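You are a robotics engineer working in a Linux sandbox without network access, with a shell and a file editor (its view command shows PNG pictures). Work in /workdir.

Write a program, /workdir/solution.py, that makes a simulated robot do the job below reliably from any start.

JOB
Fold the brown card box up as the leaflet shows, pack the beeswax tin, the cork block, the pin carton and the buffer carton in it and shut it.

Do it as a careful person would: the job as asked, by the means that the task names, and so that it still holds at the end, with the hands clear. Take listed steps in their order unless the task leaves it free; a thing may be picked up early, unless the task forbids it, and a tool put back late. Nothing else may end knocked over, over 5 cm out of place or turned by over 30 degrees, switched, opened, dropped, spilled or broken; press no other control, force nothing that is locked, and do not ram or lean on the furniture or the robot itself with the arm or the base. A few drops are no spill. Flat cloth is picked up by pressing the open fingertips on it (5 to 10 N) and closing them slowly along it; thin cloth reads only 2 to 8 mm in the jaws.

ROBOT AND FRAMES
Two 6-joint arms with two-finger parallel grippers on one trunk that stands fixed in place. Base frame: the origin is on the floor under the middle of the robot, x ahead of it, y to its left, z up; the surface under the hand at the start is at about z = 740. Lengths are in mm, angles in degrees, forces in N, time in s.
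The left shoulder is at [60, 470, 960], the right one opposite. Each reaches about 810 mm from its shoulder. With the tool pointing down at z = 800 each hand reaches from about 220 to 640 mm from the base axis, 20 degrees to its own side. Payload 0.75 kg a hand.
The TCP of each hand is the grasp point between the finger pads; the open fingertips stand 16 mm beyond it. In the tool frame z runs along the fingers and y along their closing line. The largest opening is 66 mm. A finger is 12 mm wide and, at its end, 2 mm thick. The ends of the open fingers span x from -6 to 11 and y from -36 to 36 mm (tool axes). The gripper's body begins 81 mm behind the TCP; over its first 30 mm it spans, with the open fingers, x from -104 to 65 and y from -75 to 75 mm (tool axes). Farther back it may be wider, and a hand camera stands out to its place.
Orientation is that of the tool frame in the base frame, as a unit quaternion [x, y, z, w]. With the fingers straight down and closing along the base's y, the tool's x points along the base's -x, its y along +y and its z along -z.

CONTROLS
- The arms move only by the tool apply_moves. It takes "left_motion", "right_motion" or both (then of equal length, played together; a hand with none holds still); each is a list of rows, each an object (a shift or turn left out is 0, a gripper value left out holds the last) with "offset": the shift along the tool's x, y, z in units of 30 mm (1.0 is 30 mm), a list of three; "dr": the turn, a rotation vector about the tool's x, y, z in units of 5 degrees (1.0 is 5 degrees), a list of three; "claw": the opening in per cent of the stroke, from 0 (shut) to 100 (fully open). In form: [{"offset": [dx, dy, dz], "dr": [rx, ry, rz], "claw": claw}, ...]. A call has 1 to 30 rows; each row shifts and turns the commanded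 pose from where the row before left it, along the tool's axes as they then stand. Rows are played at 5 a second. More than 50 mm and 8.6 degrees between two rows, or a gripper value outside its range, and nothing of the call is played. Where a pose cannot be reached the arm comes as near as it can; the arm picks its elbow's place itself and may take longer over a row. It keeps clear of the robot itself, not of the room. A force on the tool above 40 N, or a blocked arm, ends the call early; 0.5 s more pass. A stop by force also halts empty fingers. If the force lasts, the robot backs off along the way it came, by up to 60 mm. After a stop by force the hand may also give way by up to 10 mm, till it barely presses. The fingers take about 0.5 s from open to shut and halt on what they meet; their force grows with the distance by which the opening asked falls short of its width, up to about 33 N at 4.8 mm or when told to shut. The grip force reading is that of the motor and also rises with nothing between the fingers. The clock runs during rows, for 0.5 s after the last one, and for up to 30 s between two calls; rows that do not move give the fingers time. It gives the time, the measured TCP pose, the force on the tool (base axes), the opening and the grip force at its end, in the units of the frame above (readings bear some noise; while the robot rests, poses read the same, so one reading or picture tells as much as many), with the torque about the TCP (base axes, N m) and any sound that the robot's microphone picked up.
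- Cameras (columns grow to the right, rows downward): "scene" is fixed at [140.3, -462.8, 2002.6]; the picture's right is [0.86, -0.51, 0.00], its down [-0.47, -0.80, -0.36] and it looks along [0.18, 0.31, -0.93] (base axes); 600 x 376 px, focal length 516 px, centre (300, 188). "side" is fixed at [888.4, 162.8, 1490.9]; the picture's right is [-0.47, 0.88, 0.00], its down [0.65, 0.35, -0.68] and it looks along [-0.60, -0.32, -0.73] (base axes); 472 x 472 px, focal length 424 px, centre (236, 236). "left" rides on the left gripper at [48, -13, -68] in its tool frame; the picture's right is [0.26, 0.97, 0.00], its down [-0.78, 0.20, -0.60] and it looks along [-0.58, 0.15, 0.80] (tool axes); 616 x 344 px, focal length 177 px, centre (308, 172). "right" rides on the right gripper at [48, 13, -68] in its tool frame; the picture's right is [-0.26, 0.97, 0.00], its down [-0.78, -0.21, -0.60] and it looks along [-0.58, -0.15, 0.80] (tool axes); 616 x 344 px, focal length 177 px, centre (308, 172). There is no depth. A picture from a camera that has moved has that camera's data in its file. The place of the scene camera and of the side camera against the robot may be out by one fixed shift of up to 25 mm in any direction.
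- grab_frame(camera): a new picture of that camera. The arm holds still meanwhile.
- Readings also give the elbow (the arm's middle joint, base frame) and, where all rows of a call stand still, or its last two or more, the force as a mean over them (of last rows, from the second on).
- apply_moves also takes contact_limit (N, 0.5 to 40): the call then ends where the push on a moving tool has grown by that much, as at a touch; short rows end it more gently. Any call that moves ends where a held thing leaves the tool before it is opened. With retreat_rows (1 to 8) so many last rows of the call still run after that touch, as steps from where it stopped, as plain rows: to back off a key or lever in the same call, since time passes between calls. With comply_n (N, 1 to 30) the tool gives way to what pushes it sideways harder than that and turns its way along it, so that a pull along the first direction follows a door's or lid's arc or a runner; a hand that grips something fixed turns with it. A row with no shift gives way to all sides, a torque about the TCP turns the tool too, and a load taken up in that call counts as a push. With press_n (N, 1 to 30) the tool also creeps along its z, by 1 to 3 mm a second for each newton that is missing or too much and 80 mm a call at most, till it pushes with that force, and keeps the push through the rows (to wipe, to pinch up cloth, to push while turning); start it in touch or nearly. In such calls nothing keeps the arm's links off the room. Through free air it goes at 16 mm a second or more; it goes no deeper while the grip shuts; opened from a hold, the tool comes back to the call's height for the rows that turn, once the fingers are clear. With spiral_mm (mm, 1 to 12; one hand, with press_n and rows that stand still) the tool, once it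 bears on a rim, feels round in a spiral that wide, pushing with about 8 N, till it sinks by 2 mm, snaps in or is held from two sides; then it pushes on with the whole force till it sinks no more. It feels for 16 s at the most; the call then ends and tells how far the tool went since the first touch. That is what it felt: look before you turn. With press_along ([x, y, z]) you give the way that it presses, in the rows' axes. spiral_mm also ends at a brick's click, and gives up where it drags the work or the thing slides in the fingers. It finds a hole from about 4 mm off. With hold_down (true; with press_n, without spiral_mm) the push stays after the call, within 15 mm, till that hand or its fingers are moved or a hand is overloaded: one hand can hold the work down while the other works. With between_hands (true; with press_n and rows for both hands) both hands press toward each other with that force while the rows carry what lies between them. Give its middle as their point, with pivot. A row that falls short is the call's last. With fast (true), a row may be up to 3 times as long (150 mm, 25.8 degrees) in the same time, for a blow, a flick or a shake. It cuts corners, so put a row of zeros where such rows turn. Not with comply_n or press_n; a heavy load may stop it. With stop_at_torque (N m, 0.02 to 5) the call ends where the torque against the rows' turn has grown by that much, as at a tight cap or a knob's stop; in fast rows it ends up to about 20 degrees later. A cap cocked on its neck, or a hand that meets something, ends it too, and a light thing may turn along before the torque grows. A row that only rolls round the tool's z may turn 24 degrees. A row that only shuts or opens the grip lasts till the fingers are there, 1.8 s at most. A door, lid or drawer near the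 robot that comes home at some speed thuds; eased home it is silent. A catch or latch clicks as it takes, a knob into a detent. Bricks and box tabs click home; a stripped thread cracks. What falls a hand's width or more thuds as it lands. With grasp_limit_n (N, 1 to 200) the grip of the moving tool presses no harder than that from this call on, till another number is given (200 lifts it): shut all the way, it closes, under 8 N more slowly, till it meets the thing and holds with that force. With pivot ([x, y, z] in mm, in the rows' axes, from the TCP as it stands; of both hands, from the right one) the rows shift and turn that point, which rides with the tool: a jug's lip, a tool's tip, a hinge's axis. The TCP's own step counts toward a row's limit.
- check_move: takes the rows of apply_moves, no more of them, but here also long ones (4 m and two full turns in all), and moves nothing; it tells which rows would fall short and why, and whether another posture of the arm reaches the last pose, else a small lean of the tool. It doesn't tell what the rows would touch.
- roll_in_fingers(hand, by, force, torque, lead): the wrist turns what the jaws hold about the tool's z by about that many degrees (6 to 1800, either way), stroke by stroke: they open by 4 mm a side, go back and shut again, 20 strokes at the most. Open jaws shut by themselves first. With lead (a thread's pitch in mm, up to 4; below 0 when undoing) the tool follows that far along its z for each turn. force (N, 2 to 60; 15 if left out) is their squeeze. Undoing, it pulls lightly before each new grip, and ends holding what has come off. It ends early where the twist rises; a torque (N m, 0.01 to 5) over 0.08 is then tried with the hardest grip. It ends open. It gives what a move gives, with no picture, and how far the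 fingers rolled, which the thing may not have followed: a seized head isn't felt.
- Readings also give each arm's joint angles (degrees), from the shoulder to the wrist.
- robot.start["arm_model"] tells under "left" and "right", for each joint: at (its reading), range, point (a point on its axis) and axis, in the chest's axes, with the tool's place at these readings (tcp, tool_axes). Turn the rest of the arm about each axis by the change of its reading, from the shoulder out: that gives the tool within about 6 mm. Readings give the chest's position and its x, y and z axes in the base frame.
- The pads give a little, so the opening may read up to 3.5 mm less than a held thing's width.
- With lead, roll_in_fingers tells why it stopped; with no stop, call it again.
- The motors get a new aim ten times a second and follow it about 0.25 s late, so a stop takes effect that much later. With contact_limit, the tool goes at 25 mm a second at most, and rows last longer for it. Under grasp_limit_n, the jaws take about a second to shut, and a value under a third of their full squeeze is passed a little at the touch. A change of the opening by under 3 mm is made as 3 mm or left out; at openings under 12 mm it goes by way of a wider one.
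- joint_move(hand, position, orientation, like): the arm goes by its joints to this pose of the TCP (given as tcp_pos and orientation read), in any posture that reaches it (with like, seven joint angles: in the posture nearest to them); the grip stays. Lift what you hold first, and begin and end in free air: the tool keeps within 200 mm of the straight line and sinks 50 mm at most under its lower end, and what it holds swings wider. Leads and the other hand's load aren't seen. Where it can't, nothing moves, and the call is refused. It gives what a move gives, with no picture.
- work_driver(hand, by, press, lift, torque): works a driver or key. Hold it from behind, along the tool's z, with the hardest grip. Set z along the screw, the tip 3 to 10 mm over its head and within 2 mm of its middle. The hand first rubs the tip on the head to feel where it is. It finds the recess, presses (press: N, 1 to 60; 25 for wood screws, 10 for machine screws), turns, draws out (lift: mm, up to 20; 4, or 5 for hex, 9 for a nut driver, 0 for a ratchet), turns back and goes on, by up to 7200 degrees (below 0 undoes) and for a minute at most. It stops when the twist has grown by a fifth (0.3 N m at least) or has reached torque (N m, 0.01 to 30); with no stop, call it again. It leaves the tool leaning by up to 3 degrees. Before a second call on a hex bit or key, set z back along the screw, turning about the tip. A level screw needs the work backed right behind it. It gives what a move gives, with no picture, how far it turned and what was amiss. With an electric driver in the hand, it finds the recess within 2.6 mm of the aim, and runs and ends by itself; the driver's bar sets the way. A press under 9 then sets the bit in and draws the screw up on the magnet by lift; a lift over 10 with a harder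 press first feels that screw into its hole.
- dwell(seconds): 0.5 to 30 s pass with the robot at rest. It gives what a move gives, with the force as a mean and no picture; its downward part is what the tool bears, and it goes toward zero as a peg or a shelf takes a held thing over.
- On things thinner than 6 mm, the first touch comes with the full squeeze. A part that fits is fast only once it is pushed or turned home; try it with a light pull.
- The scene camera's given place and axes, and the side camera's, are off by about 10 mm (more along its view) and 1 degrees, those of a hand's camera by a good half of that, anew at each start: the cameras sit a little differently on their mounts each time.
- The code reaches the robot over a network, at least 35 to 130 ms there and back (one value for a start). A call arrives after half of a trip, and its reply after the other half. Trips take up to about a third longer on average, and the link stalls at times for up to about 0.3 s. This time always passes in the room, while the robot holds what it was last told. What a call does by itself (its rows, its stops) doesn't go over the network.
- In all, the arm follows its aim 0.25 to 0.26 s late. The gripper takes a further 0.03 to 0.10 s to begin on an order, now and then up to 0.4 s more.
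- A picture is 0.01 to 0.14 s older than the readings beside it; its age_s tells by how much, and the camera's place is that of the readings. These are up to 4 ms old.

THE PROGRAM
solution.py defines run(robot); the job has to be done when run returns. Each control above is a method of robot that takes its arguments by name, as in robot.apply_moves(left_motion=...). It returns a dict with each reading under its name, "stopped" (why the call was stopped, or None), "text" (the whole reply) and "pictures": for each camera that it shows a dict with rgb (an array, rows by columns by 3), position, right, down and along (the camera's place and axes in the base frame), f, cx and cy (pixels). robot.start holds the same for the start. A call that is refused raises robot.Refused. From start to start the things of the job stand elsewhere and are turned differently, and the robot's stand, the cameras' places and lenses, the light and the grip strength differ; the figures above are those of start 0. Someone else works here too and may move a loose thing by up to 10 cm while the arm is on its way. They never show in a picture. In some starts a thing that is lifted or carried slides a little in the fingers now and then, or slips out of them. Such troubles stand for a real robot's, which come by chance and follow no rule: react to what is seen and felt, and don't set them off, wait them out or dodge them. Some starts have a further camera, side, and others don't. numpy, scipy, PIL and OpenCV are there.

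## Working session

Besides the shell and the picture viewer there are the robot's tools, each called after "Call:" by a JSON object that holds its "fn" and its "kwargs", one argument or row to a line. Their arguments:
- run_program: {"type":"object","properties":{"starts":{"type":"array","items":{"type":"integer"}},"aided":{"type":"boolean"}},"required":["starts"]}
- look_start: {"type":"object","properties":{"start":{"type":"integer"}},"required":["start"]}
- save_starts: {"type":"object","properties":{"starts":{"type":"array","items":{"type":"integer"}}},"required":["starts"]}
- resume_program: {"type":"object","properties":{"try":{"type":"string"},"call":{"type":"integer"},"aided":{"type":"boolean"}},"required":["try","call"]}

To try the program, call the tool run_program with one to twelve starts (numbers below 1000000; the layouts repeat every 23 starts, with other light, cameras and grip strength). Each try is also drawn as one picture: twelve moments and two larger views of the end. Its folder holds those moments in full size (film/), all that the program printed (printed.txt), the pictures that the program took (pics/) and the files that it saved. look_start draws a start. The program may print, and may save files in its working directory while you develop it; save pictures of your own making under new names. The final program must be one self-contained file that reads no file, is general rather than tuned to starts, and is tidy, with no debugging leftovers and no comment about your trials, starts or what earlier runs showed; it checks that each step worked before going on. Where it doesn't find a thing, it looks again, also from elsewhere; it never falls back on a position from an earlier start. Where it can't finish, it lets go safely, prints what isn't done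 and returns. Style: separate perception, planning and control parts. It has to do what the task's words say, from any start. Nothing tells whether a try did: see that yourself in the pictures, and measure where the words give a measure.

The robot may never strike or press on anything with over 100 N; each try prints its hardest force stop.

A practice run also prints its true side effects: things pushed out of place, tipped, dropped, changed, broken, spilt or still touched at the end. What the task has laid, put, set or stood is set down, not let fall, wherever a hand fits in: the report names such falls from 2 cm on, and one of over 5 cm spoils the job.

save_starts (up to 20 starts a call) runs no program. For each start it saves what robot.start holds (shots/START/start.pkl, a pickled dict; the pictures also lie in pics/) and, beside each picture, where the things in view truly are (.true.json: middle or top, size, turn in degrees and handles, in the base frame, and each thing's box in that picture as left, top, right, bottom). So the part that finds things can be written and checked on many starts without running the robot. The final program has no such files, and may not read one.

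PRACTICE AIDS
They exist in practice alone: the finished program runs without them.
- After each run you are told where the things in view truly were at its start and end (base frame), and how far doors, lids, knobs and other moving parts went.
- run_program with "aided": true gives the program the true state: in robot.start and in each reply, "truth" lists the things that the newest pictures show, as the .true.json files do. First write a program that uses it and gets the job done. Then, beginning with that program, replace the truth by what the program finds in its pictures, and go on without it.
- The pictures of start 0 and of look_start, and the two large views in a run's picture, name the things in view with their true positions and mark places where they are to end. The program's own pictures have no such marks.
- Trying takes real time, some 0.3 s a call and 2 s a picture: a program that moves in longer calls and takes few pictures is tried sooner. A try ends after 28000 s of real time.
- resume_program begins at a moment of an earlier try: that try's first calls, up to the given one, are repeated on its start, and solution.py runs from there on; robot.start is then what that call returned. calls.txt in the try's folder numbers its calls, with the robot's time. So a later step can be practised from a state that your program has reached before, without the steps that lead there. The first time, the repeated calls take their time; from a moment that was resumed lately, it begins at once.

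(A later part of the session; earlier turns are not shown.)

```bash
cd /workdir; cat src/p3_control.py src/p4_plan.py
```

```text
from p2_see import *

# ----------------------------------------------------------------------------
# Control
# ----------------------------------------------------------------------------

STIFFNESS = vec(66, 300, 250, 50, 50, 20)                   # N m / rad
FRICTION = np.radians([0.10, 0.10, 0.42, 0.15, 0.24, 0.17])  # lag of a moving joint
SAG = np.radians([0.0, 0.05, 0.45, 0.0, 0.0, 0.0])          # rest beyond the command
FRICTION_BY_REACH = np.radians([0, 1.55, 0, 0, 0, 0]) / 1000  # more of both for each mm
SAG_BY_REACH = np.radians([0, 2.1, 0, 0, 0, 0]) / 1000
WRIST = 216.0               # behind the fingertips
LONGEST_STRETCH = 590.0     # from the shoulder to the wrist


@dataclass
class Goal:
    """Where the middle between the fingertips is to be, and how it is to push."""
    tip: np.ndarray
    rot: np.ndarray
    gap: float = 0.0
    force: np.ndarray = field(default_factory=lambda: np.zeros(3))

    def moved(self, shift):
        return replace(self, tip=self.tip + shift)

    def pushing(self, force):
        return replace(self, force=force * np.ones(3))

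    def opened(self, gap):
        return replace(self, gap=gap)

    def turn_from(self, other):
        return np.degrees(np.linalg.norm(rotvec_of(self.rot @ other.rot.T)))

    def toward(self, other, part):
        swing = rotvec_of(other.rot @ self.rot.T)
        return Goal(self.tip + part * (other.tip - self.tip), spin(part * swing) @ self.rot,
                    self.gap + part * (other.gap - self.gap),
                    self.force + part * (other.force - self.force))


class Arm:
    """One soft arm: turns goals into rows, allowing for sag, friction and give."""

    def __init__(self, hand, reading):
        self.hand = hand
        self.chain = Chain(reading["arm_model"][hand], np.array(reading["chest position"]))
        self.offsets = np.zeros(6)  # true joint angles less those read
        self.sag = SAG.copy()
        self.slip = np.zeros(6)     # the way each joint last moved, -1 to 1
        self.trail = []             # goals passed since the fingers took hold of something
        self.read(reading)
        self.restart()

    def read(self, reading):
        rot = Rotation.from_quat(reading[self.hand + "_orientation"]).as_matrix()
        tip = np.array(reading[self.hand + "_tcp_pos"]) + TIP * rot[:, 2]
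        near = np.radians(np.array(reading[self.hand + "_joint angles"])[JOINTS])
        self.q = self.chain.inverse(tip, rot, near)[0]
        self.tip, self.rot = self.pose(self.q)
        self.gap = reading[self.hand + "_grip_width"]
        self.push = -np.array(reading[self.hand + "_wrist_force"])

    def restart(self):
        """Take the pose as read for the command, as the robot does after a stop."""
        self.command = self.tcp_at(self.q - self.droop(self.q))
        self.adrift = True
        self.aim = self.q.copy()
        self.goal = Goal(self.tip, self.rot, self.gap if self.gap > 3.5 else 0.0)

    def calibrate(self, offsets):
        self.offsets = offsets
        self.tip, self.rot = self.pose(self.q)
        self.goal = Goal(*self.pose(self.aim), self.goal.gap, self.goal.force)

    def pose(self, q):
        return self.chain.forward(q + self.offsets)[:2]

    def tcp_at(self, q):
        tip, rot, _ = self.chain.forward(q)
        return tip - TIP * rot[:, 2], rot

    def joints_for(self, goal, near=None):
        solve = self.chain.posture if near is None else partial(self.chain.inverse, q=near + self.offsets)
        q, miss = solve(goal.tip, goal.rot)
        if miss > 3:
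            raise Failed(f"the {self.hand} hand cannot reach {np.round(goal.tip)}")
        return q - self.offsets

    def glide(self, *goals, straight=False):
        """Goals through the given ones, with even turns of the joints or with the tip going straight."""
        path, q, last = [], self.aim, self.goal
        for goal in goals:
            end = self.joints_for(goal)
            count = int(np.degrees(np.abs(end - q).max()) / 6) + 1
            for part in np.arange(1, count + 1) / count:
                (tip, rot), direct = self.pose(q + part * (end - q)), last.toward(goal, part)
                path.append(Goal(direct.tip if straight else tip, rot, direct.gap))
            q, last = end, goal
        return path

    def strain(self, goal):
        """How awkward a pose is: 0 if easy, and over 1 near the end of the arm's reach or of a joint."""
        q, miss = self.chain.posture(goal.tip, goal.rot)
        margin = np.degrees(np.minimum(q - self.chain.limits[:, 0], self.chain.limits[:, 1] - q).min())
        stretch = np.linalg.norm(goal.tip - WRIST * goal.rot[:, 2] - self.chain.points[1])
        return miss + max(20 - margin, 0) / 12 + max(stretch - LONGEST_STRETCH + 40, 0) / 40

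    def wrist_bend(self, goal):
        """How far the wrist stays from straight, where it would have to spin, as the hand rises from a pose."""
        roll, bend = self.chain.posture(goal.tip, goal.rot)[0][3:5]
        return np.degrees(np.hypot(max(bend * np.cos(roll), 0), bend * np.sin(roll)))

    def first_easy(self, goals):
        """The first of some goals that is within safe reach, or else the last."""
        return next((goal for goal in goals if self.strain(goal) < 2.4), goals[-1])

    def steps(self, goal, step, swing):
        return int(np.ceil(max(np.linalg.norm(goal.tip - self.goal.tip) / step, goal.turn_from(self.goal) / swing,
                               np.linalg.norm(goal.force - self.goal.force) / 6, 1e-3)))

    def command_for(self, goal):
        """Command that brings the arm on to a goal close to the last one."""
        q = self.joints_for(goal, self.aim)
        lever = self.chain.forward(q)[2][:3].T / 1000 / STIFFNESS[:, None]
        motion = q - self.aim + 0.3 * lever @ (goal.force - self.goal.force)
        self.slip = np.clip(self.slip + motion / np.radians(0.08), -1, 1)
        self.aim, self.goal = q, goal
        lag = (FRICTION + self.reach(q) * FRICTION_BY_REACH) * self.slip
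        return self.tcp_at(q - self.droop(q) + lag + lever @ goal.force)

    def reach(self, q):
        """Lever of the gripper's weight about the shoulder."""
        _, rot, jac = self.chain.forward(q)
        return abs(jac[2, 1] - np.cross(jac[3:, 1], 130 * rot[:, 2])[2])

    def droop(self, q):
        return self.sag + self.reach(q) * SAG_BY_REACH

    def way_to(self, command):
        """Shift and turn, in the units of a row, from the last command to this one."""
        position, rot = self.command
        return (rot.T @ (command[0] - position) / 30,
                np.degrees(rotvec_of(rot.T @ command[1])) / 5)

    def row(self, command, part, gap):
        """A row that goes the given part of the way to a command."""
        offset, swing = (np.round(part * v, 2) for v in self.way_to(command))
        position, rot = self.command
        self.command = position + rot @ offset * 30, rot @ spin(np.radians(swing * 5))
        return {"offset": offset.tolist(), "dr": swing.tolist(),
                "claw": float(np.clip(100 * gap / STROKE, 0, 100))}

    def learn_sag(self, again):
        """In free air, what is left of the miss is sag. A joint that has gone too far stays put, so it tells once."""
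        miss = self.q - self.aim
        self.sag += 0.6 * miss * (miss * self.slip < 0 if again else 1)


class Rig:
    """Both arms and the cameras. Paths are goals, or lists of them, by hand."""

    def __init__(self, robot):
        self.robot = robot
        self.reading = robot.start
        self.arms = {hand: Arm(hand, robot.start) for hand in HANDS}
        self.clicks = 0

    def __getitem__(self, hand):
        return self.arms[hand]

    def take(self, reading):
        self.reading = reading
        self.clicks += sum(line.count("click") for line in reading["text"].split("\n") if "heard" in line)
        for arm in self.arms.values():
            arm.read(reading)

    def shot(self, camera):
        picture = self.robot.grab_frame(camera=camera)["pictures"][camera]
        if camera in HANDS:
            return Shot(camera, picture, self[camera].chain, self[camera].q)
        return Shot(camera, picture)

    def wait(self, seconds):
        self.take(self.robot.dwell(seconds=seconds))

    def anchor(self, hand):
        """In free air, make the robot's command a known one again."""
        arm = self[hand]
        command = arm.tcp_at(arm.aim - arm.droop(arm.aim) + arm.sag - SAG)
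        try:
            self.take(self.robot.joint_move(
                hand=hand, position=command[0].tolist(),
                orientation=Rotation.from_matrix(command[1]).as_quat().tolist(),
                like=np.insert(np.degrees(arm.aim), 2, 0.0).tolist()))
        except self.robot.Refused:
            return
        arm.command, arm.sag, arm.adrift = command, SAG.copy(), False

    def move(self, paths, step=35.0, swing=6.5, rest=0, carrying=False, **options):
        """Play paths in rows of at most so many mm and degrees, and rest for some rows."""
        paths = {h: p if isinstance(p, list) else [p] for h, p in paths.items()}
        stages = [{hand: path[min(i, len(path) - 1)] for hand, path in paths.items()}
                  for i in range(max(map(len, paths.values())))]
        for _ in range(5):
            held = {hand: arm.goal for hand, arm in self.arms.items() if arm.goal.force.any()}
            left, why = self.play(stages, step, swing, rest, options)
            for hand in paths:
                if self[hand].trail:
                    self[hand].trail += [stage[hand] for stage in stages[:len(stages) - len(left)]]
            if not left:
                return
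            if carrying or "left the tool" not in why:
                break
            stages = [{**held, **stage} for stage in left]
        raise Failed(why)

    def play(self, stages, step, swing, rest, options):
        """Gives the stages that a stop has left unplayed, and its reason."""
        rows, stage_of_row = {hand: [] for hand in stages[0]}, []
        arms = {hand: copy.copy(self[hand]) for hand in rows}
        for i, ends in enumerate(stages + rest * stages[-1:]):
            starts = {hand: arms[hand].goal for hand in ends}
            count = max(arms[hand].steps(end, step, swing) for hand, end in ends.items())
            for k in range(1, count + 1):
                added = add_rows(rows, arms, {h: starts[h].toward(ends[h], k / count) for h in ends})
                stage_of_row += added * [min(i, len(stages) - 1)]
        for hand, arm in arms.items():
            vars(self[hand]).update(vars(arm))
        for i in range(0, len(stage_of_row), 30):
            self.take(self.robot.apply_moves(**{hand + "_motion": rows[hand][i:i + 30] for hand in rows}, **options))
            text = self.reading["text"]
            if self.reading["stopped"] or "out of reach" in text:
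                for arm in self.arms.values():
                    arm.restart()
                row = re.search(r"row (\d+)", text)
                return (stages[stage_of_row[i + (int(row[1]) - 1 if row else 0)]:],
                        self.reading["stopped"] or "a pose was out of reach")
        return [], None

    def place(self, paths, within=2.5, **options):
        """Move through free air and settle on the last goal."""
        self.move(paths, **options)
        for tries in range(3):
            for hand in paths:
                self[hand].learn_sag(again=tries > 0)
            paths = {h: self[h].goal for h in paths if np.linalg.norm(self[h].tip - self[h].goal.tip) > within}
            if tries == 2 or not paths:
                break
            self.move(paths, **options)

    def travel(self, goals, straight=False, **options):
        """Glide through free air; a hand's goal may be a list of goals to pass."""
        self.place({hand: self[hand].glide(*(goal if isinstance(goal, list) else [goal]), straight=straight)
                    for hand, goal in goals.items()}, **{"within": 8.0, **options})


def add_rows(rows, arms, goals):
    """Add as many rows as it takes to command the goals."""
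    ends = {hand: arms[hand].command_for(goal) for hand, goal in goals.items()}
    longest = max(np.linalg.norm(v) for hand in goals for v in arms[hand].way_to(ends[hand]))
    count = int(longest / 1.6) + 1
    for left in range(count, 0, -1):
        for hand, end in ends.items():
            rows[hand].append(arms[hand].row(end, 1 / left, goals[hand].gap))
    return count
from p3_control import *

# ----------------------------------------------------------------------------
# Planning: poses and places. A place is an x, a y and a heading on the table.
# ----------------------------------------------------------------------------

USUAL_SITE = vec(340, -40, 0)


def tool(lean_x, lean_y, closing):
    """Tool axes for fingers that point down, but by some degrees toward +X and +Y."""
    z = unit([np.tan(np.radians(lean_x)), np.tan(np.radians(lean_y)), -1])
    y = unit(closing - z * (z @ closing))
    return np.column_stack([np.cross(y, z), y, z])


def goal_at(place, point, rot, gap=0.0, force=(0, 0, 0), finger=None):
    """A goal given in the frame of a place. With finger, the tip on that side is at the point."""
    frame, point = turn(EZ, place[2]), np.array(point, float)
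    if finger is not None:
        point -= np.sign(rot[:, 1] @ finger) * gap / 2 * rot[:, 1]
    return Goal(vec(place[0], place[1], TABLE) + frame @ point, frame @ rot, gap, frame @ np.array(force, float))


def ray(degrees, level=EX):
    """The direction that is so many degrees up from a level one."""
    return cosd(degrees) * level + sind(degrees) * EZ


def sweep(start, end, step):
    """Values after the start, up to the end, at most a step apart."""
    return np.linspace(start, end, int(abs(end - start) / step) + 2)[1:]


def both(function):
    return {hand: function(hand) for hand in HANDS}


def overreach(place):
    """By how much a place is too far to the right, or turned too far that way, for the left hand."""
    return max(-112 - place[1] - 4.5 * min(place[2], 0), 0)


class Room:
    """Where the flat blank can lie without touching anything else on the table."""

    def __init__(self, obstacles):
        self.tree = cKDTree(np.vstack([obstacles[:, :2], [(2000, 0)]]))
        self.outline = np.vstack([np.linspace(start, end, int(np.linalg.norm(end - start) / 15) + 2)
                                  for _, start, end, _ in CUTS])
        self.finger_spots = np.array([(0, 163), (0, -163), (77, 152), (77, -152)])

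    def clearance(self, place, points):
        return self.tree.query(points @ turn(EZ, place[2])[:2, :2].T + place[:2])[0].min()

    def site(self):
        """The place for the work: within easy reach, and with room for the fingers."""
        def cost(place):
            tight = max(14 - self.clearance(place, self.outline), 0)
            cramped = max(14 - self.clearance(place, self.finger_spots), 0)
            return tight ** 2 + cramped ** 2 + np.sum(((place - USUAL_SITE) / vec(3, 20, 2)) ** 2)
        places = map(np.array, itertools.product(range(328, 341, 3), range(-110, 31, 5), range(-4, 5, 2)))
        return min((place for place in places if not overreach(place)), key=cost)

    def way(self, start, end):
        """Places to slide the blank through."""
        def through(middle):
            return np.vstack([np.linspace(start, middle, 5)[1:], np.linspace(middle, end, 5)[1:]])

        def cost(detour):
            places = through((start + end) / 2 + detour)
            return (sum(max(12 - self.clearance(place, self.outline), 0) ** 2 for place in places)
                    + np.sum((detour / vec(20, 20, 8)) ** 2))
        detours = map(np.array, itertools.product((-20, 0, 20), (-30, -15, 0, 15, 30), (-8, 0, 8)))
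        return through((start + end) / 2 + min(detours, key=cost))


# ----------------------------------------------------------------------------
# Planning: looking
# ----------------------------------------------------------------------------

FIRST_VIEWS = (435, -50), (335, -60), (380, -120), (380, 10)                # for the blank and what stands round it
SEARCH_SPOTS = (420, 290), (370, 160), (360, 420), (520, 330), (480, 170)   # views that cover a hand's side
TIPPED = {"base": "lid", "lid": "base"}     # with its back wall raised, the box can rest on either


class Lookout:
    """Takes the hands where they see well, and keeps the belief up to date."""

    def __init__(self, rig):
        self.rig = rig
        self.belief = first_belief()
        self.seen = set()       # items whose places are known
        self.handled = set()    # items that the fingers have been at
        self.last_places = {}   # x and y near which items have been
        self.expect()

    @property
    def place(self):
        return self.belief["box"]

    def angle(self, crease):
        return self.belief[crease][0]

    def accept(self, fit):
        self.belief = fit.belief
        for hand in HANDS:
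            self.rig[hand].calibrate(np.radians(self.belief[hand + " joints"]))

    def park(self):
        """Take both arms out of the scene camera's view."""
        self.rig.travel(both(lambda h: Goal(vec(260, SIGN[h] * 680, 1000),
                                            turn(EZ, SIGN[h] * 35) @ tool(0, 0, EY), STROKE)), within=30)

    def hover(self, over=None):
        """Take both hands to where their cameras see the whole box, or over some other place."""
        x = self.place[0] + (120 if self.belief.root == "lid" else 20)
        middle = (*(over or np.clip((x, self.place[1]), (320, -130), (440, 30))), 0)
        self.rig.travel(both(lambda h: goal_at(middle, (0, SIGN[h] * 140, 175),
                                               tool(0, -15 * SIGN[h], SIGN[h] * EX), STROKE)))
        for hand in HANDS:
            if self.rig[hand].adrift:
                self.rig.anchor(hand)

    def hand_shots(self):
        return [self.rig.shot(hand) for hand in HANDS]

    def expecting(self, outcome, drift):
        """The belief after an outcome: a place, a root panel or angles of creases."""
        belief = self.belief.shifted()
        belief.loosen("box", drift)
        for name in CREASES:
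            belief.loosen(name, drift[2] * (0.35 if self.angle(name) < 8 else 1.5))
        for name, value in outcome.items():
            if name == "root":
                belief.root = value
            else:
                belief.set(name, value, drift if name == "box" else min(3 + abs(value) / 6, 7))
        if belief.latched:
            for name, value in LATCHED.items():
                belief.set(name, value, 1.0)
        return belief

    def expect(self, *outcomes, unsure=(), drift=(4, 4, 2)):
        """Note the outcomes that the next moves may have, and creases that may end at any angle."""
        self.outlook = list(outcomes) or [{}], unsure, vec(*drift)

    def glance(self, *outcomes, drift=(1, 1, 0.5)):
        """Make sure, from where the hands are, that the box has stayed in its place."""
        priors = [self.expecting(outcome, drift) for outcome in outcomes or [{}]]
        fit = best_fit(priors, self.hand_shots(), ["box"], tries=100, reach=20 + 5 * drift[0])
        if fit.match.support()[0] < GOOD_FIT - 0.05 * bool(outcomes):
            if not outcomes:
                self.expect()
            raise Failed("the box is not where it was")
        self.accept(fit)

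    def survey(self, troubled=False):
        """Find the box again, and with it what has come of the last moves."""
        outcomes, unsure, drift = self.outlook
        if troubled:
            outcomes, drift = [outcome for outcome in outcomes if outcome] + [{}], 2 * drift
        priors = [self.expecting(outcome, drift) for outcome in outcomes]
        priors += [self.expecting(outcome | {"root": TIPPED[prior.root]}, drift)
                   for outcome, prior in zip(outcomes, priors) if prior["back wall"][0] > 15]
        self.belief = priors[0]
        self.hover()
        shots = self.hand_shots()
        fit = best_fit(priors, shots, ["box"])
        if fit.match.support()[0] < GOOD_FIT:
            fit = self.search(priors, shots)
        for crease in unsure:
            found = {name: fit.belief[name] for name in ("box", *CREASES)} | {"root": fit.belief.root}
            angles = [found[crease], *range(0, 121, 20)]
            fit = best_fit([self.expecting(found | {crease: a}, drift) for a in angles], shots, ["box"], tries=100)
        self.accept(fit)
        self.expect()

    def search(self, priors, shots):
        """Look for the box far round where it was expected."""
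        def widely(shots):
            return max((find_box(prior, shots, prior["box"], (100, 100, 24)) for prior in priors),
                       key=lambda fit: fit.worth)
        fit = widely(shots)
        if fit.match.support()[0] < GOOD_FIT:
            self.park()
            self.belief = widely([self.rig.shot("scene")]).belief
            self.hover()
            fit = fit_edges(self.expecting({}, (6, 6, 2)), self.hand_shots(), ["box"])
        if fit.match.support()[0] < GOOD_FIT - 0.04:
            raise Failed("the box cannot be made out")
        return fit

    def first_look(self):
        """Look for the blank till a second view bears the first out. Gives the rims of what stands round it."""
        taken = []
        for place in FIRST_VIEWS:
            self.hover(place)
            shots = self.hand_shots()
            taken += shots
            fit = fit_edges(self.expecting({}, (1, 1, 0.5)), shots, ["box"]) if taken != shots else None
            if fit and fit.holds_in_each_picture():
                self.accept(fit)
                return np.vstack([obstacles(shot.view(self.belief)) for shot in taken])
            self.belief = first_belief()
            self.mind_fingers(shots)
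            self.accept(find_box(self.belief, shots, (330, -70, 0), (100, 100, 36)))
        raise Failed("the blank cannot be made out")

    def mind_fingers(self, shots):
        for shot in shots:
            self.belief.measure(shot.finger_corners, shot.find_finger_corners(self.belief), 2.0)

    def calibrate(self):
        """Look at the blank in the postures of the work, to learn the arms' true angles."""
        middle = (USUAL_SITE[0], np.clip(self.place[1], -55, 55), 0)
        for x, lean_x, lean_y in ((0, 0, 12), (-15, -40, 0), (30, 35, 0)):
            self.rig.travel(both(lambda h: goal_at(middle, (x, SIGN[h] * 115, 75),
                                                   tool(lean_x, -SIGN[h] * lean_y, EY), STROKE)))
            shots = self.hand_shots()
            if lean_x <= 0:
                self.mind_fingers(shots)
            fit = fit_edges(self.belief, shots, ["box"], tries=1000)
            if fit.match.support()[0] >= GOOD_FIT:
                self.accept(fit)

    def spot(self, name, centre=None, half=None):
        """From where its hand is, look for an item in a range of x and y, or else where it was last seen."""
        shot = self.rig.shot(ITEMS[name].hand)
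        fit = (find_item(self.belief, shot, name, centre, half, name in self.handled) if half else
               fit_item(self.belief, shot, name, [self.belief[name]]))
        self.seen.discard(name)
        if fit:
            self.accept(fit)
            self.seen.add(name)
            self.last_places[name] = self.belief[name][:2]

    def locate(self, name):
        """Look for an item from one place after another, unless its place is known."""
        hand, last = ITEMS[name].hand, self.last_places.get(name)
        ranges = [((x, SIGN[hand] * y), (190, 260)) for x, y in SEARCH_SPOTS]
        ranges += [(self.place[:2] + (0, SIGN[hand] * y), (75, 99)) for y in (40, 200)]
        if last is not None:
            ranges[:0] = [(last, (75, 75))]
            ranges[2:2] = [(last + shift, (99, 99)) for shift in ((0, 60), (0, -60))]
        for (x, y), half in ranges:
            if name not in self.seen:
                back, height = (90, 220) if max(half) > 100 else (45, 170)
                goal = goal_at((max(x - back, 265), y, 0), (0, 0, height), tool(15, 0, EY), STROKE)
                self.rig.travel({hand: goal}, within=30)
                self.spot(name, vec(x, y), half)
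        if name not in self.seen:
            raise Failed(f"the {name} cannot be found")

    def confirm(self, name, place, held=False):
        """Whether an item shows about at a place over the box. It may have slid along or down between the fingers."""
        doubts = 4, 5, 0.1 if ITEMS[name].round else 4, 3 if held else 1.5
        box = self.expecting({}, (2, 2, 1))
        priors = [box.having(name, place - (0, along, 0, down), doubts)
                  for along in (0, 13, -13) for down in {0, 9 * held}]
        fit = best_fit(priors, [self.rig.shot(ITEMS[name].hand)], ["box", name], tries=200, reach=24)
        if fit.match.support(list(PANELS))[0] < GOOD_FIT - 0.07:
            raise Failed("the box is not where it was")
        shows = fit.match.support([name])[0] > GOOD_FIT - 0.05
        if shows:
            self.accept(fit)
        return shows
```

```bash
cd /workdir; cat src/p5_fold.py
```

```text
from p4_plan import *

# ----------------------------------------------------------------------------
# Planning: moves that the steps share
# ----------------------------------------------------------------------------

SETTING_TIME = 30       # that a fold is held, so that the card takes a set
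LEADING, HELPING = "right", "left"


def table(x, points):
    """The values of a table of rows (x, values...) at x."""
    xs, *columns = zip(*points)
    values = [np.interp(x, xs, column) for column in columns]
    return values if len(values) > 1 else values[0]


class Worker:
    """Moves in the frame of the box."""

    def __init__(self, rig, eyes):
        self.rig, self.eyes, self.angle = rig, eyes, eyes.angle

    def goal(self, *args, **options):
        return goal_at(self.eyes.place, *args, **options)

    def along(self, *vector):
        return turn(EZ, self.eyes.place[2]) @ np.ravel(vector)

    def lift(self, *hands, height=90):
        """Stop pushing and go straight up."""
        goals = {hand: self.rig[hand].goal.pushing(0) for hand in hands}
        self.rig.move({h: [g, g.moved(max(TABLE + height - g.tip[2], 0) * EZ)] for h, g in goals.items()})

    def approach(self, goals):
        """Take hands to places above the box, and look at it once more from there."""
        self.rig.travel(goals)
        self.eyes.glance()

    def hold_down(self, hand, x, y, newtons, meanwhile, lean=0, splay=22, height=CARD):
        """Press the box on the table with shut fingertips, while the other hand gets ready."""
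        def spot(z):
            return self.goal((x, SIGN[hand] * y, height + z), tool(lean, -splay * SIGN[hand], EY))
        self.approach({hand: spot(85), OTHER[hand]: meanwhile})
        self.rig.place({hand: spot(8)}, within=4)
        self.rig.move({hand: [spot(0), spot(0).pushing(-newtons * EZ)]}, step=4)

    def pinch(self, goals, gap, above):
        """Come down on upright card from a place above it and shut the fingers on it."""
        self.rig.place({hand: goal.opened(gap).moved(above) for hand, goal in goals.items()})
        self.rig.move({hand: goal.opened(gap) for hand, goal in goals.items()}, step=15)
        self.take_hold(goals)

    def take_hold(self, paths, width=CARD, **options):
        self.rig.move(paths, rest=3, **options)
        if not all(max(width - 5, 0.8) < self.rig[hand].gap < width + 2.5 for hand in paths):
            raise Failed("the fingers have not got their hold")
        for hand in paths:
            self.rig[hand].trail = [self.rig[hand].goal]

    def let_go(self, hands, gap, away):
        for hand in hands:
            self.rig[hand].trail = []
        goals = {hand: self.rig[hand].goal.pushing(0).opened(gap) for hand in hands}
        self.rig.move({hand: [goal, goal, goal, goal.moved(away)] for hand, goal in goals.items()})

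    def get_clear(self):
        """After trouble: take what is held back the way it came, let go, and draw the hands out."""
        rig = self.rig
        trails = {hand: [goal.pushing(0) for goal in reversed(rig[hand].trail)] for hand in HANDS
                  if rig[hand].trail and rig[hand].gap > 0.8}
        with suppress(Failed):
            if trails:
                rig.move(trails, swing=4)
        for hand in sorted(HANDS, key=lambda h: -rig[h].tip[2]):
            arm = rig[hand]
            gap = min(arm.gap + 14, STROKE) if arm.gap > 0.8 else 0
            with suppress(Failed):
                self.let_go([hand], gap, -np.clip(TABLE + 140 - arm.tip[2], 0, 55) * arm.rot[:, 2])
            with suppress(Failed):
                self.lift(hand, height=150)


# ----------------------------------------------------------------------------
# Planning: folding
# ----------------------------------------------------------------------------

FRONT_HINGE, BACK_HINGE = PANELS["front wall"].hinge, PANELS["back wall"].hinge
SIDE_Y = PANELS["left side"].hinge[1]
WALL, LID, FLAP = 43.2, 112.8, 35.0     # lengths from crease to crease or edge


def on_inner_wall(angles, radius, off):
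    """A point off the outer face of the inner wall, and the way into that face."""
    rot, shift = panel_frames(dict(zip(("front wall", "wall top", "inner wall"), angles)))["inner wall"]
    return rot @ vec(PANELS["inner wall"].hinge[0] - radius, SIGN[LEADING] * 40, -off) + shift, rot @ EZ


class Folder(Worker):

    def slide(self, way, newtons):
        """Press evenly on the flat blank with shut fingers and slide it through some places."""
        self.eyes.expect({"box": way[-1]}, {}, drift=(7, 7, 3))
        rig, misses = self.rig, both(lambda h: np.zeros(3))
        x, y = np.clip(355 - self.eyes.place[0], -20, 42), 88 if self.angle("left side") < 10 else 66

        def spot(hand, place):
            return goal_at(place, (x, SIGN[hand] * y, CARD), tool(0, -18 * SIGN[hand], EY)).moved(misses[hand])

        def pressing(hand, start, end):
            shift = spot(hand, end).tip - spot(hand, start).tip
            return spot(hand, end).pushing(newtons * (0.35 * shift / max(np.linalg.norm(shift), 1) - EZ))

        def yield_to_card(sideways):
            """Aim where the fingertips have met the card, so that neither lifts off or jams against the other."""
            off = both(lambda h: rig[h].tip - rig[h].goal.tip)
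            across = unit(rig["left"].tip - rig["right"].tip)
            spread = (off["left"] - off["right"]) @ across / 2
            for hand in HANDS:
                misses[hand] += off[hand] if sideways else off[hand] * EZ + SIGN[hand] * spread * across

        self.approach(both(lambda h: spot(h, self.eyes.place).moved(75 * EZ)))
        rig.place(both(lambda h: spot(h, self.eyes.place).moved(14 * EZ)), within=4)
        for _ in range(2):
            rig.move(both(lambda h: pressing(h, self.eyes.place, self.eyes.place)), step=4)
            yield_to_card(sideways=True)
        for start, end in itertools.pairwise([self.eyes.place, *way]):
            rig.move(both(lambda h: pressing(h, start, end)), step=8, swing=3)
            yield_to_card(sideways=False)
        self.lift(*HANDS)

    def drag(self, way):
        """Hold the box by its sides and draw it over the table through some places."""
        self.eyes.expect({"box": way[-1]}, {}, drift=(5, 5, 3))
        x, slope = (18, self.angle("back wall")) if self.eyes.belief.root == "lid" else (-20, 0)

        def on_side(hand, place=self.eyes.place):
            point = BACK_HINGE + turn(EY, slope) @ (vec(x, SIGN[hand] * SIDE_Y, 28) - BACK_HINGE)
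            return goal_at(place, point, tool(-4, -4 * SIGN[hand], EY))

        self.approach(both(lambda h: on_side(h).opened(30).moved(85 * EZ)))
        self.pinch(both(on_side), 30, 40 * EZ)
        self.rig.move(both(lambda h: [on_side(h, place) for place in way]), step=10, swing=3)
        self.let_go(HANDS, 26, 70 * EZ)

    def fold_up(self, hand, name, x, peak):
        """Fold a panel that lies on the table up and over, with the outer finger."""
        self.eyes.expect(dict.fromkeys(beyond(name), -15) | {name: 0.58 * peak + 2}, unsure=[name])
        rig, arm, holder = self.rig, self.rig[hand], OTHER[hand]
        out, hinge = SIGN[hand] * EY, vec(x, PANELS[name].hinge[1], CARD / 2)
        length = np.abs(PANELS[name].outline[:, 1]).max() - abs(hinge[1])

        def at(angle, radius, lean, force=(0, 0, 0)):
            point = hinge + radius * ray(angle, out) - CARD / 2 * ray(angle + 90, out)
            return self.goal(point, tool(0, -SIGN[hand] * lean, EY), STROKE, force, finger=out)

        def bending(angle, radius):
            return table(angle, [(0, 0), (10, 110), (45, 150), (160, 170)]) / radius * ray(angle + 90, out)

        def scoop(down, wide):
            """Stand the finger on the table, bring it and the cut edge together and raise that by friction."""
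            def on_edge(down, inward):
                return at(0, length, 10, -down * EZ - inward * out)

            def holding(shift, down, outward):
                return spot.moved(self.along(shift * out)).pushing(self.along(outward * out) - down * EZ)

            rig.move({holder: [holding(0, 8, 0), holding(-9, 8, -3)]}, step=3)
            rig.place({hand: on_edge(0, 0).moved(self.along(wide * out + 12 * EZ))}, within=3)
            rig.move({hand: on_edge(down, 0).moved(self.along(wide * out))}, step=3)
            angle = 0
            if arm.tip[2] - arm.goal.tip[2] < 1.8:
                rig.move({hand: [on_edge(down, 0), on_edge(down, 2), on_edge(down, 12)],
                          holder: [holding(-7, 8, 3), holding(2, 8, 4), holding(1, 16, 7)]}, step=3)
                pivot, miss = arm.tip - self.along(length * out), (arm.tip - arm.goal.tip) * [1, 1, 0]
                for start, end in ((0, 24), (24, 40), (40, 50)):
                    rig.move({hand: [at(a, length, 10, bending(a, length) - 13 * ray(0.8 * a, out)).moved(miss)
                                     for a in sweep(start, end, 4)]}, step=3)
                    level, rise = (arm.tip - pivot) @ self.along(out), (arm.tip - pivot)[2]
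                    angle = np.degrees(np.arctan2(rise, level)) if np.hypot(level, rise) > length - 8 else 0
                    if not 0 < angle < 32:
                        break
            rig.move({hand: [at(angle + 10, length + 12, 10), at(25, length + 22, 20)],
                      holder: holding(0, 16, 0)}, step=10)
            return angle > 28

        self.hold_down(holder, x, 39, 16, at(0, length + 8, 10).moved(70 * EZ), splay=27)
        spot = rig[holder].goal
        if self.angle(name) > 14 or any(scoop(*how) for how in ((3, 1.5), (4, 5), (5, 8), (6, 4))):
            radius = length - 9
            rig.move({hand: [at(25, length + 14, 30), at(6, length + 8, 30), at(8, radius, 30)]}, step=6)
            over = [at(a, radius, 30, min(a / 50, 1) * bending(a, radius)) for a in sweep(8, peak, 10)]
            rig.move({hand: over}, step=6)
            rig.wait(SETTING_TIME)
            rig.move({hand: [at(a, radius, 30) for a in sweep(peak, 70, 20)]}, step=12)
        self.lift(hand, holder)

    def fold_ear(self, hand, end, peak):
        """Pinch an ear from above and turn it in about its crease."""
        s, name, rest = SIGN[hand], f"{hand} {end} ear", 0.58 * peak + 2
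        self.eyes.expect({name: rest}, unsure=[name])
        way = -1 if end == "front" else 1
        root, start = vec(way * 58.3, s * SIDE_Y, CARD / 2), self.angle(name)

        def at(angle, side):
            rot = turn(EX, s * (side - 90)) @ turn(EZ, -s * way * angle)
            return self.goal(root + rot @ vec(way * 37, 0, 27.5), rot @ tool(way * 15, 0, way * EY))

        side = self.angle(hand + " side")
        self.hold_down(OTHER[hand], 5 - 15 * way, 48, 16, at(start, side).opened(40).moved(65 * EZ))
        self.pinch({hand: at(start, side)}, 40, 30 * EZ)
        self.rig.move({hand: [at(a, 87) for a in sweep(start, peak, 12)]})
        self.rig.wait(SETTING_TIME)
        self.rig.move({hand: [at(a, 87) for a in sweep(peak, rest + 7, 12)]})
        self.let_go([hand], 26, 60 * EZ)
        self.lift(OTHER[hand])

    def tip_up(self, way, lean, splay, forth, back):
        """Hold both sides and stand the tray on its front or back, so that the wall there is folded up.

        The courses forth and back give, by the tray's slope, the x of its hinge on the table.
        """
        hinge = BACK_HINGE if way > 0 else FRONT_HINGE
        start = self.goal(hinge, np.eye(3)).tip[0]
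        forth = [(8, start), *forth]

        def at(hand, slope, course, press=0, splay=splay):
            tilt = turn(EX, -SIGN[hand] * splay)
            grip = vec(18 * way, SIGN[hand] * SIDE_Y, CARD / 2) + 21 * tilt @ EZ
            rot = turn(EY, way * slope)
            goal = self.goal(hinge + rot @ (grip - hinge), rot @ tilt @ tool(way * lean, 0, EY), force=-press * EZ)
            return goal.moved((table(slope, course) - start) * EX)

        def rising(hand):
            """The hinge goes clear of the table, whose friction would twist the tray in the fingers."""
            return [at(hand, a, forth).moved(min(a / 4, 3) * EZ) for a in sweep(0, 91, 5)] + [at(hand, 91, forth, 8)]

        self.approach(both(lambda h: at(h, 0, forth).opened(36).moved(85 * EZ)))
        self.pinch(both(lambda h: at(h, 0, forth)), 36, 35 * EZ)
        self.rig.move(both(rising), step=12, swing=4)
        drags = [both(lambda h: at(h, 91, forth, 8).moved(way * drag * EX)) for drag in (24, 18, 12, 6, 0)]
        self.rig.move(next((d for d in drags if all(self.rig[h].strain(d[h]) < 2.4 for h in HANDS)), drags[-1]), step=6)
        self.rig.wait(SETTING_TIME)
        self.rig.move(both(lambda h: [at(h, a, back) for a in sweep(91, back[0][0], 5)]), swing=4)
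        ends = both(lambda h: [at(h, back[0][0], back, splay=s) for s in sweep(-3, splay, 2)])
        self.rig.move(both(lambda h: self.rig[h].first_easy(ends[h])), swing=4)
        self.let_go(HANDS, 30, 70 * EZ)

    def raise_front_wall(self):
        back = [(3, 292), (12, 292), (75, 425)]
        raised = {"box": vec(back[0][1] - FRONT_HINGE[0], *self.eyes.place[1:]), "front wall": 48}
        self.eyes.expect(raised, unsure=["front wall"], drift=(7, 7, 3))
        self.tip_up(-1, 32, 12, [(40, 400), (80, 432)], back)

    def raise_back_wall(self):
        """Leaves the box lying on its lid."""
        back = [(46, 316), (54, 290), (65, 262), (78, 234), (90, 222)]
        raised = {"box": vec(back[0][1] - BACK_HINGE[0], *self.eyes.place[1:]), "back wall": 45}
        self.eyes.expect(raised | {"root": "lid"}, unsure=["back wall"], drift=(7, 7, 3))
        self.tip_up(1, 47, 3, [(20, 380), (46, 305), *back[2:]], back)

    def across_wall(self, point, lean, gap, force=(0, 0, 0), finger=None, aside=10):
        s = SIGN[LEADING]
        return self.goal(point, turn(EY, -lean) @ tool(0, -aside * s, s * EX), gap, force, finger=finger)

    def bend_wall_top(self):
        """Pinch the inner wall and bend it in. A push down along the wall makes the lower crease give."""
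        self.eyes.expect({"front wall": 50, "wall top": 44, "inner wall": 2}, {}, unsure=["front wall"])
        wall, bend = self.angle("front wall"), self.angle("wall top") + self.angle("inner wall")

        def holding(wall, bend, push=0, pull=0, gap=0):
            point = on_inner_wall((wall, bend, 0), 17, -CARD / 2)[0]
            force = -push * ray(180 - wall) - pull * ray(90 - wall)
            return self.across_wall(point, 90 - wall - bend, gap, force, aside=20)

        def behind_edge():
            edge = on_inner_wall((wall, bend, 0), 39.4, 0)[0]
            return self.across_wall(edge - vec(10, 0, 14), -14, STROKE, finger=-EX, aside=20)

        self.hold_down(HELPING, 38, 62, 20, behind_edge().moved(vec(15, 0, 70)), lean=-14, splay=25)
        self.rig.place({LEADING: [behind_edge().moved(vec(6, 0, 35)), behind_edge()]})
        self.rig.move({LEADING: holding(80, bend, gap=STROKE)}, step=8, swing=4)
        self.take_hold({LEADING: [holding(80, bend, gap=gap) for gap in (50, 35, 20, 0)]})
        course = [(84, 8, 8, 0), (84, 16, 16, 0), (83, 30, 16, 0), (81, 46, 15, 1),
                  (75, 64, 12, 3), (62, 79, 9, 5), (52, 89, 7, 5)]
        self.rig.move({LEADING: [holding(*stage) for stage in course if stage[1] > bend]}, step=6, swing=3)
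        self.rig.wait(SETTING_TIME)
        self.rig.move({LEADING: [holding(50, 72), holding(50, 56)]}, swing=4)
        self.let_go([LEADING], 30, 50 * self.along(ray(70)))
        self.lift(LEADING, HELPING, height=110)

    def roll_inner_wall(self):
        """Roll the inner wall over the ears with the inner finger and squeeze it till its tabs click."""
        self.eyes.expect(LATCHED, {"front wall": 53, "wall top": 56, "inner wall": 56},
                         {"wall top": 55, "inner wall": 15})
        rig, clicks = self.rig, self.rig.clicks
        start = self.angle("front wall"), self.angle("wall top"), self.angle("inner wall")

        def rolling(angles, lean, newtons=0, off=0):
            point, inward = on_inner_wall(angles, 31, off)
            clear = table(angles[0], [(70, 12), (88, 3)])
            gap = (point[0] - (FRONT_HINGE[0] - WALL * cosd(angles[0]) - clear)) / cosd(lean)
            return self.across_wall(point, lean, np.clip(gap, 0, STROKE), newtons * inward, EX)

        def tucking(x, z, lean=0):
            gap = (x + 63) / cosd(lean) if x > -56 else 0
            return self.across_wall((x, SIGN[LEADING] * 40, z), lean, gap, (4, 0, 0), EX)

        def behind(x, z, lean, gap):
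            return self.across_wall((x, SIGN[LEADING] * 40, z), lean, gap, finger=-EX)

        course = [((62, 58, 0), 6, 1), ((74, 70, 2), 11, 2), ((84, 82, 4), 15, 3), ((88, 88, 12), 14, 6),
                  ((89, 90, 36), 8, 6), ((90, 86, 64), 3, 4)]
        path = [rolling(start, 4, off=14), rolling(start, 4)] + [rolling(*s) for s in course if sum(s[0]) > sum(start)]
        if sum(start[1:]) > 85:     # it lies over the ears already, and the outer finger has to raise the wall
            path = [behind(-100, 60, 6, STROKE), behind(-100, 28, 6, STROKE), behind(-65, 36, 14, STROKE),
                    behind(-65, 36, 14, 38), path[-1]]
        self.hold_down(HELPING, 24, 56, 20, path[0].moved(45 * EZ), lean=-10, splay=24)
        rig.place({LEADING: path[0]}, within=4)
        for goal in path[1:]:
            rig.move({LEADING: goal}, step=5)
        rig.move({LEADING: [tucking(-44, 16), tucking(-52, 18), tucking(-58, 19, 8)]}, step=4, swing=3, rest=2)
        for lean in (-15, 10, -18, 12, *4 * (-20, 14), -22):
            if rig.clicks < clicks + 2:
                rig.move({LEADING: tucking(-58, 20, lean)}, swing=3, rest=2)
        self.let_go([LEADING], 40, 8 * EZ)
        rig.move({LEADING: self.across_wall((-58, SIGN[LEADING] * 40, 45), 0, 40)})
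        self.lift(LEADING, HELPING, height=110)

    def set_on(self, root):
        """Press the base or the lid down on the table, so that the other one rises off it."""
        self.eyes.expect({"root": root}, drift=(8, 8, 4))
        hand, (way, radius) = "left" if self.eyes.place[1] > 0 else "right", (-1, 62) if root == "base" else (1, 90)
        s, start = SIGN[hand], self.angle("back wall")

        def at(slope, off, push=0):
            point = BACK_HINGE + s * 30 * EY + radius * ray(slope, way * EX) + off * ray(slope + 90, way * EX)
            return self.goal(point, tool(way * (18 + slope / 3), -15 * s, EY), force=-push * EZ)

        self.approach({hand: at(start, 20).moved(90 * ray(125, way * EX))})
        self.rig.move({hand: at(start, 12)})
        self.rig.move({hand: [at(a, 1.5) for a in sweep(start, 0, 5)] + [at(0, 1.5, 4)]}, step=5)
        self.lift(hand)

    def fold_flap(self):
        """Raise the lid till its flap can be pinched, and turn the flap in."""
        self.eyes.expect({"flap": 62}, unsure=["flap"])
        rig, s, start = self.rig, SIGN[LEADING], self.angle("back wall")
        hinge, peak = BACK_HINGE + s * 50 * EY, 106

        def along_flap(slope):
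            return turn(EY, 90 - slope) @ tool(0, -15 * s, s * EX)

        def behind(slope, radius, off, gap=STROKE):
            point = hinge + radius * ray(slope) + off * ray(slope - 90)
            return self.goal(point, along_flap(table(slope, [(start, 90), (72, 73)])), gap, finger=EX)

        def holding(slope, flap):
            point = hinge + (WALL + LID) * ray(slope) + 8 * ray(slope + flap)
            return self.goal(point, along_flap(slope + flap))

        def edge(x, z):
            return behind(start, WALL + LID + FLAP, 0).moved(vec(x, 0, z))

        self.hold_down(HELPING, -58, 62, 12, edge(0, 45), lean=-4, splay=15, height=47.7)
        rig.place({LEADING: [edge(18, 20), edge(18, -30)]}, within=6)
        rig.move({LEADING: [behind(a, 164, 2) for a in sweep(start, 72, 6)]}, step=12)
        self.take_hold({LEADING: [behind(72, 164, 2, gap) for gap in (50, 35, 20, 4)] + [behind(72, 164, 0, 0)]})
        rig.move({LEADING: [holding(table(a, [(0, 72), (70, start)]), a) for a in sweep(0, peak, 8)]}, swing=4)
        rig.wait(SETTING_TIME)
        rig.move({LEADING: [holding(start, a) for a in sweep(peak, 65, 10)]})
        self.let_go([LEADING], 30, 60 * self.along(ray(start + 65)))
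        self.lift(HELPING)
```

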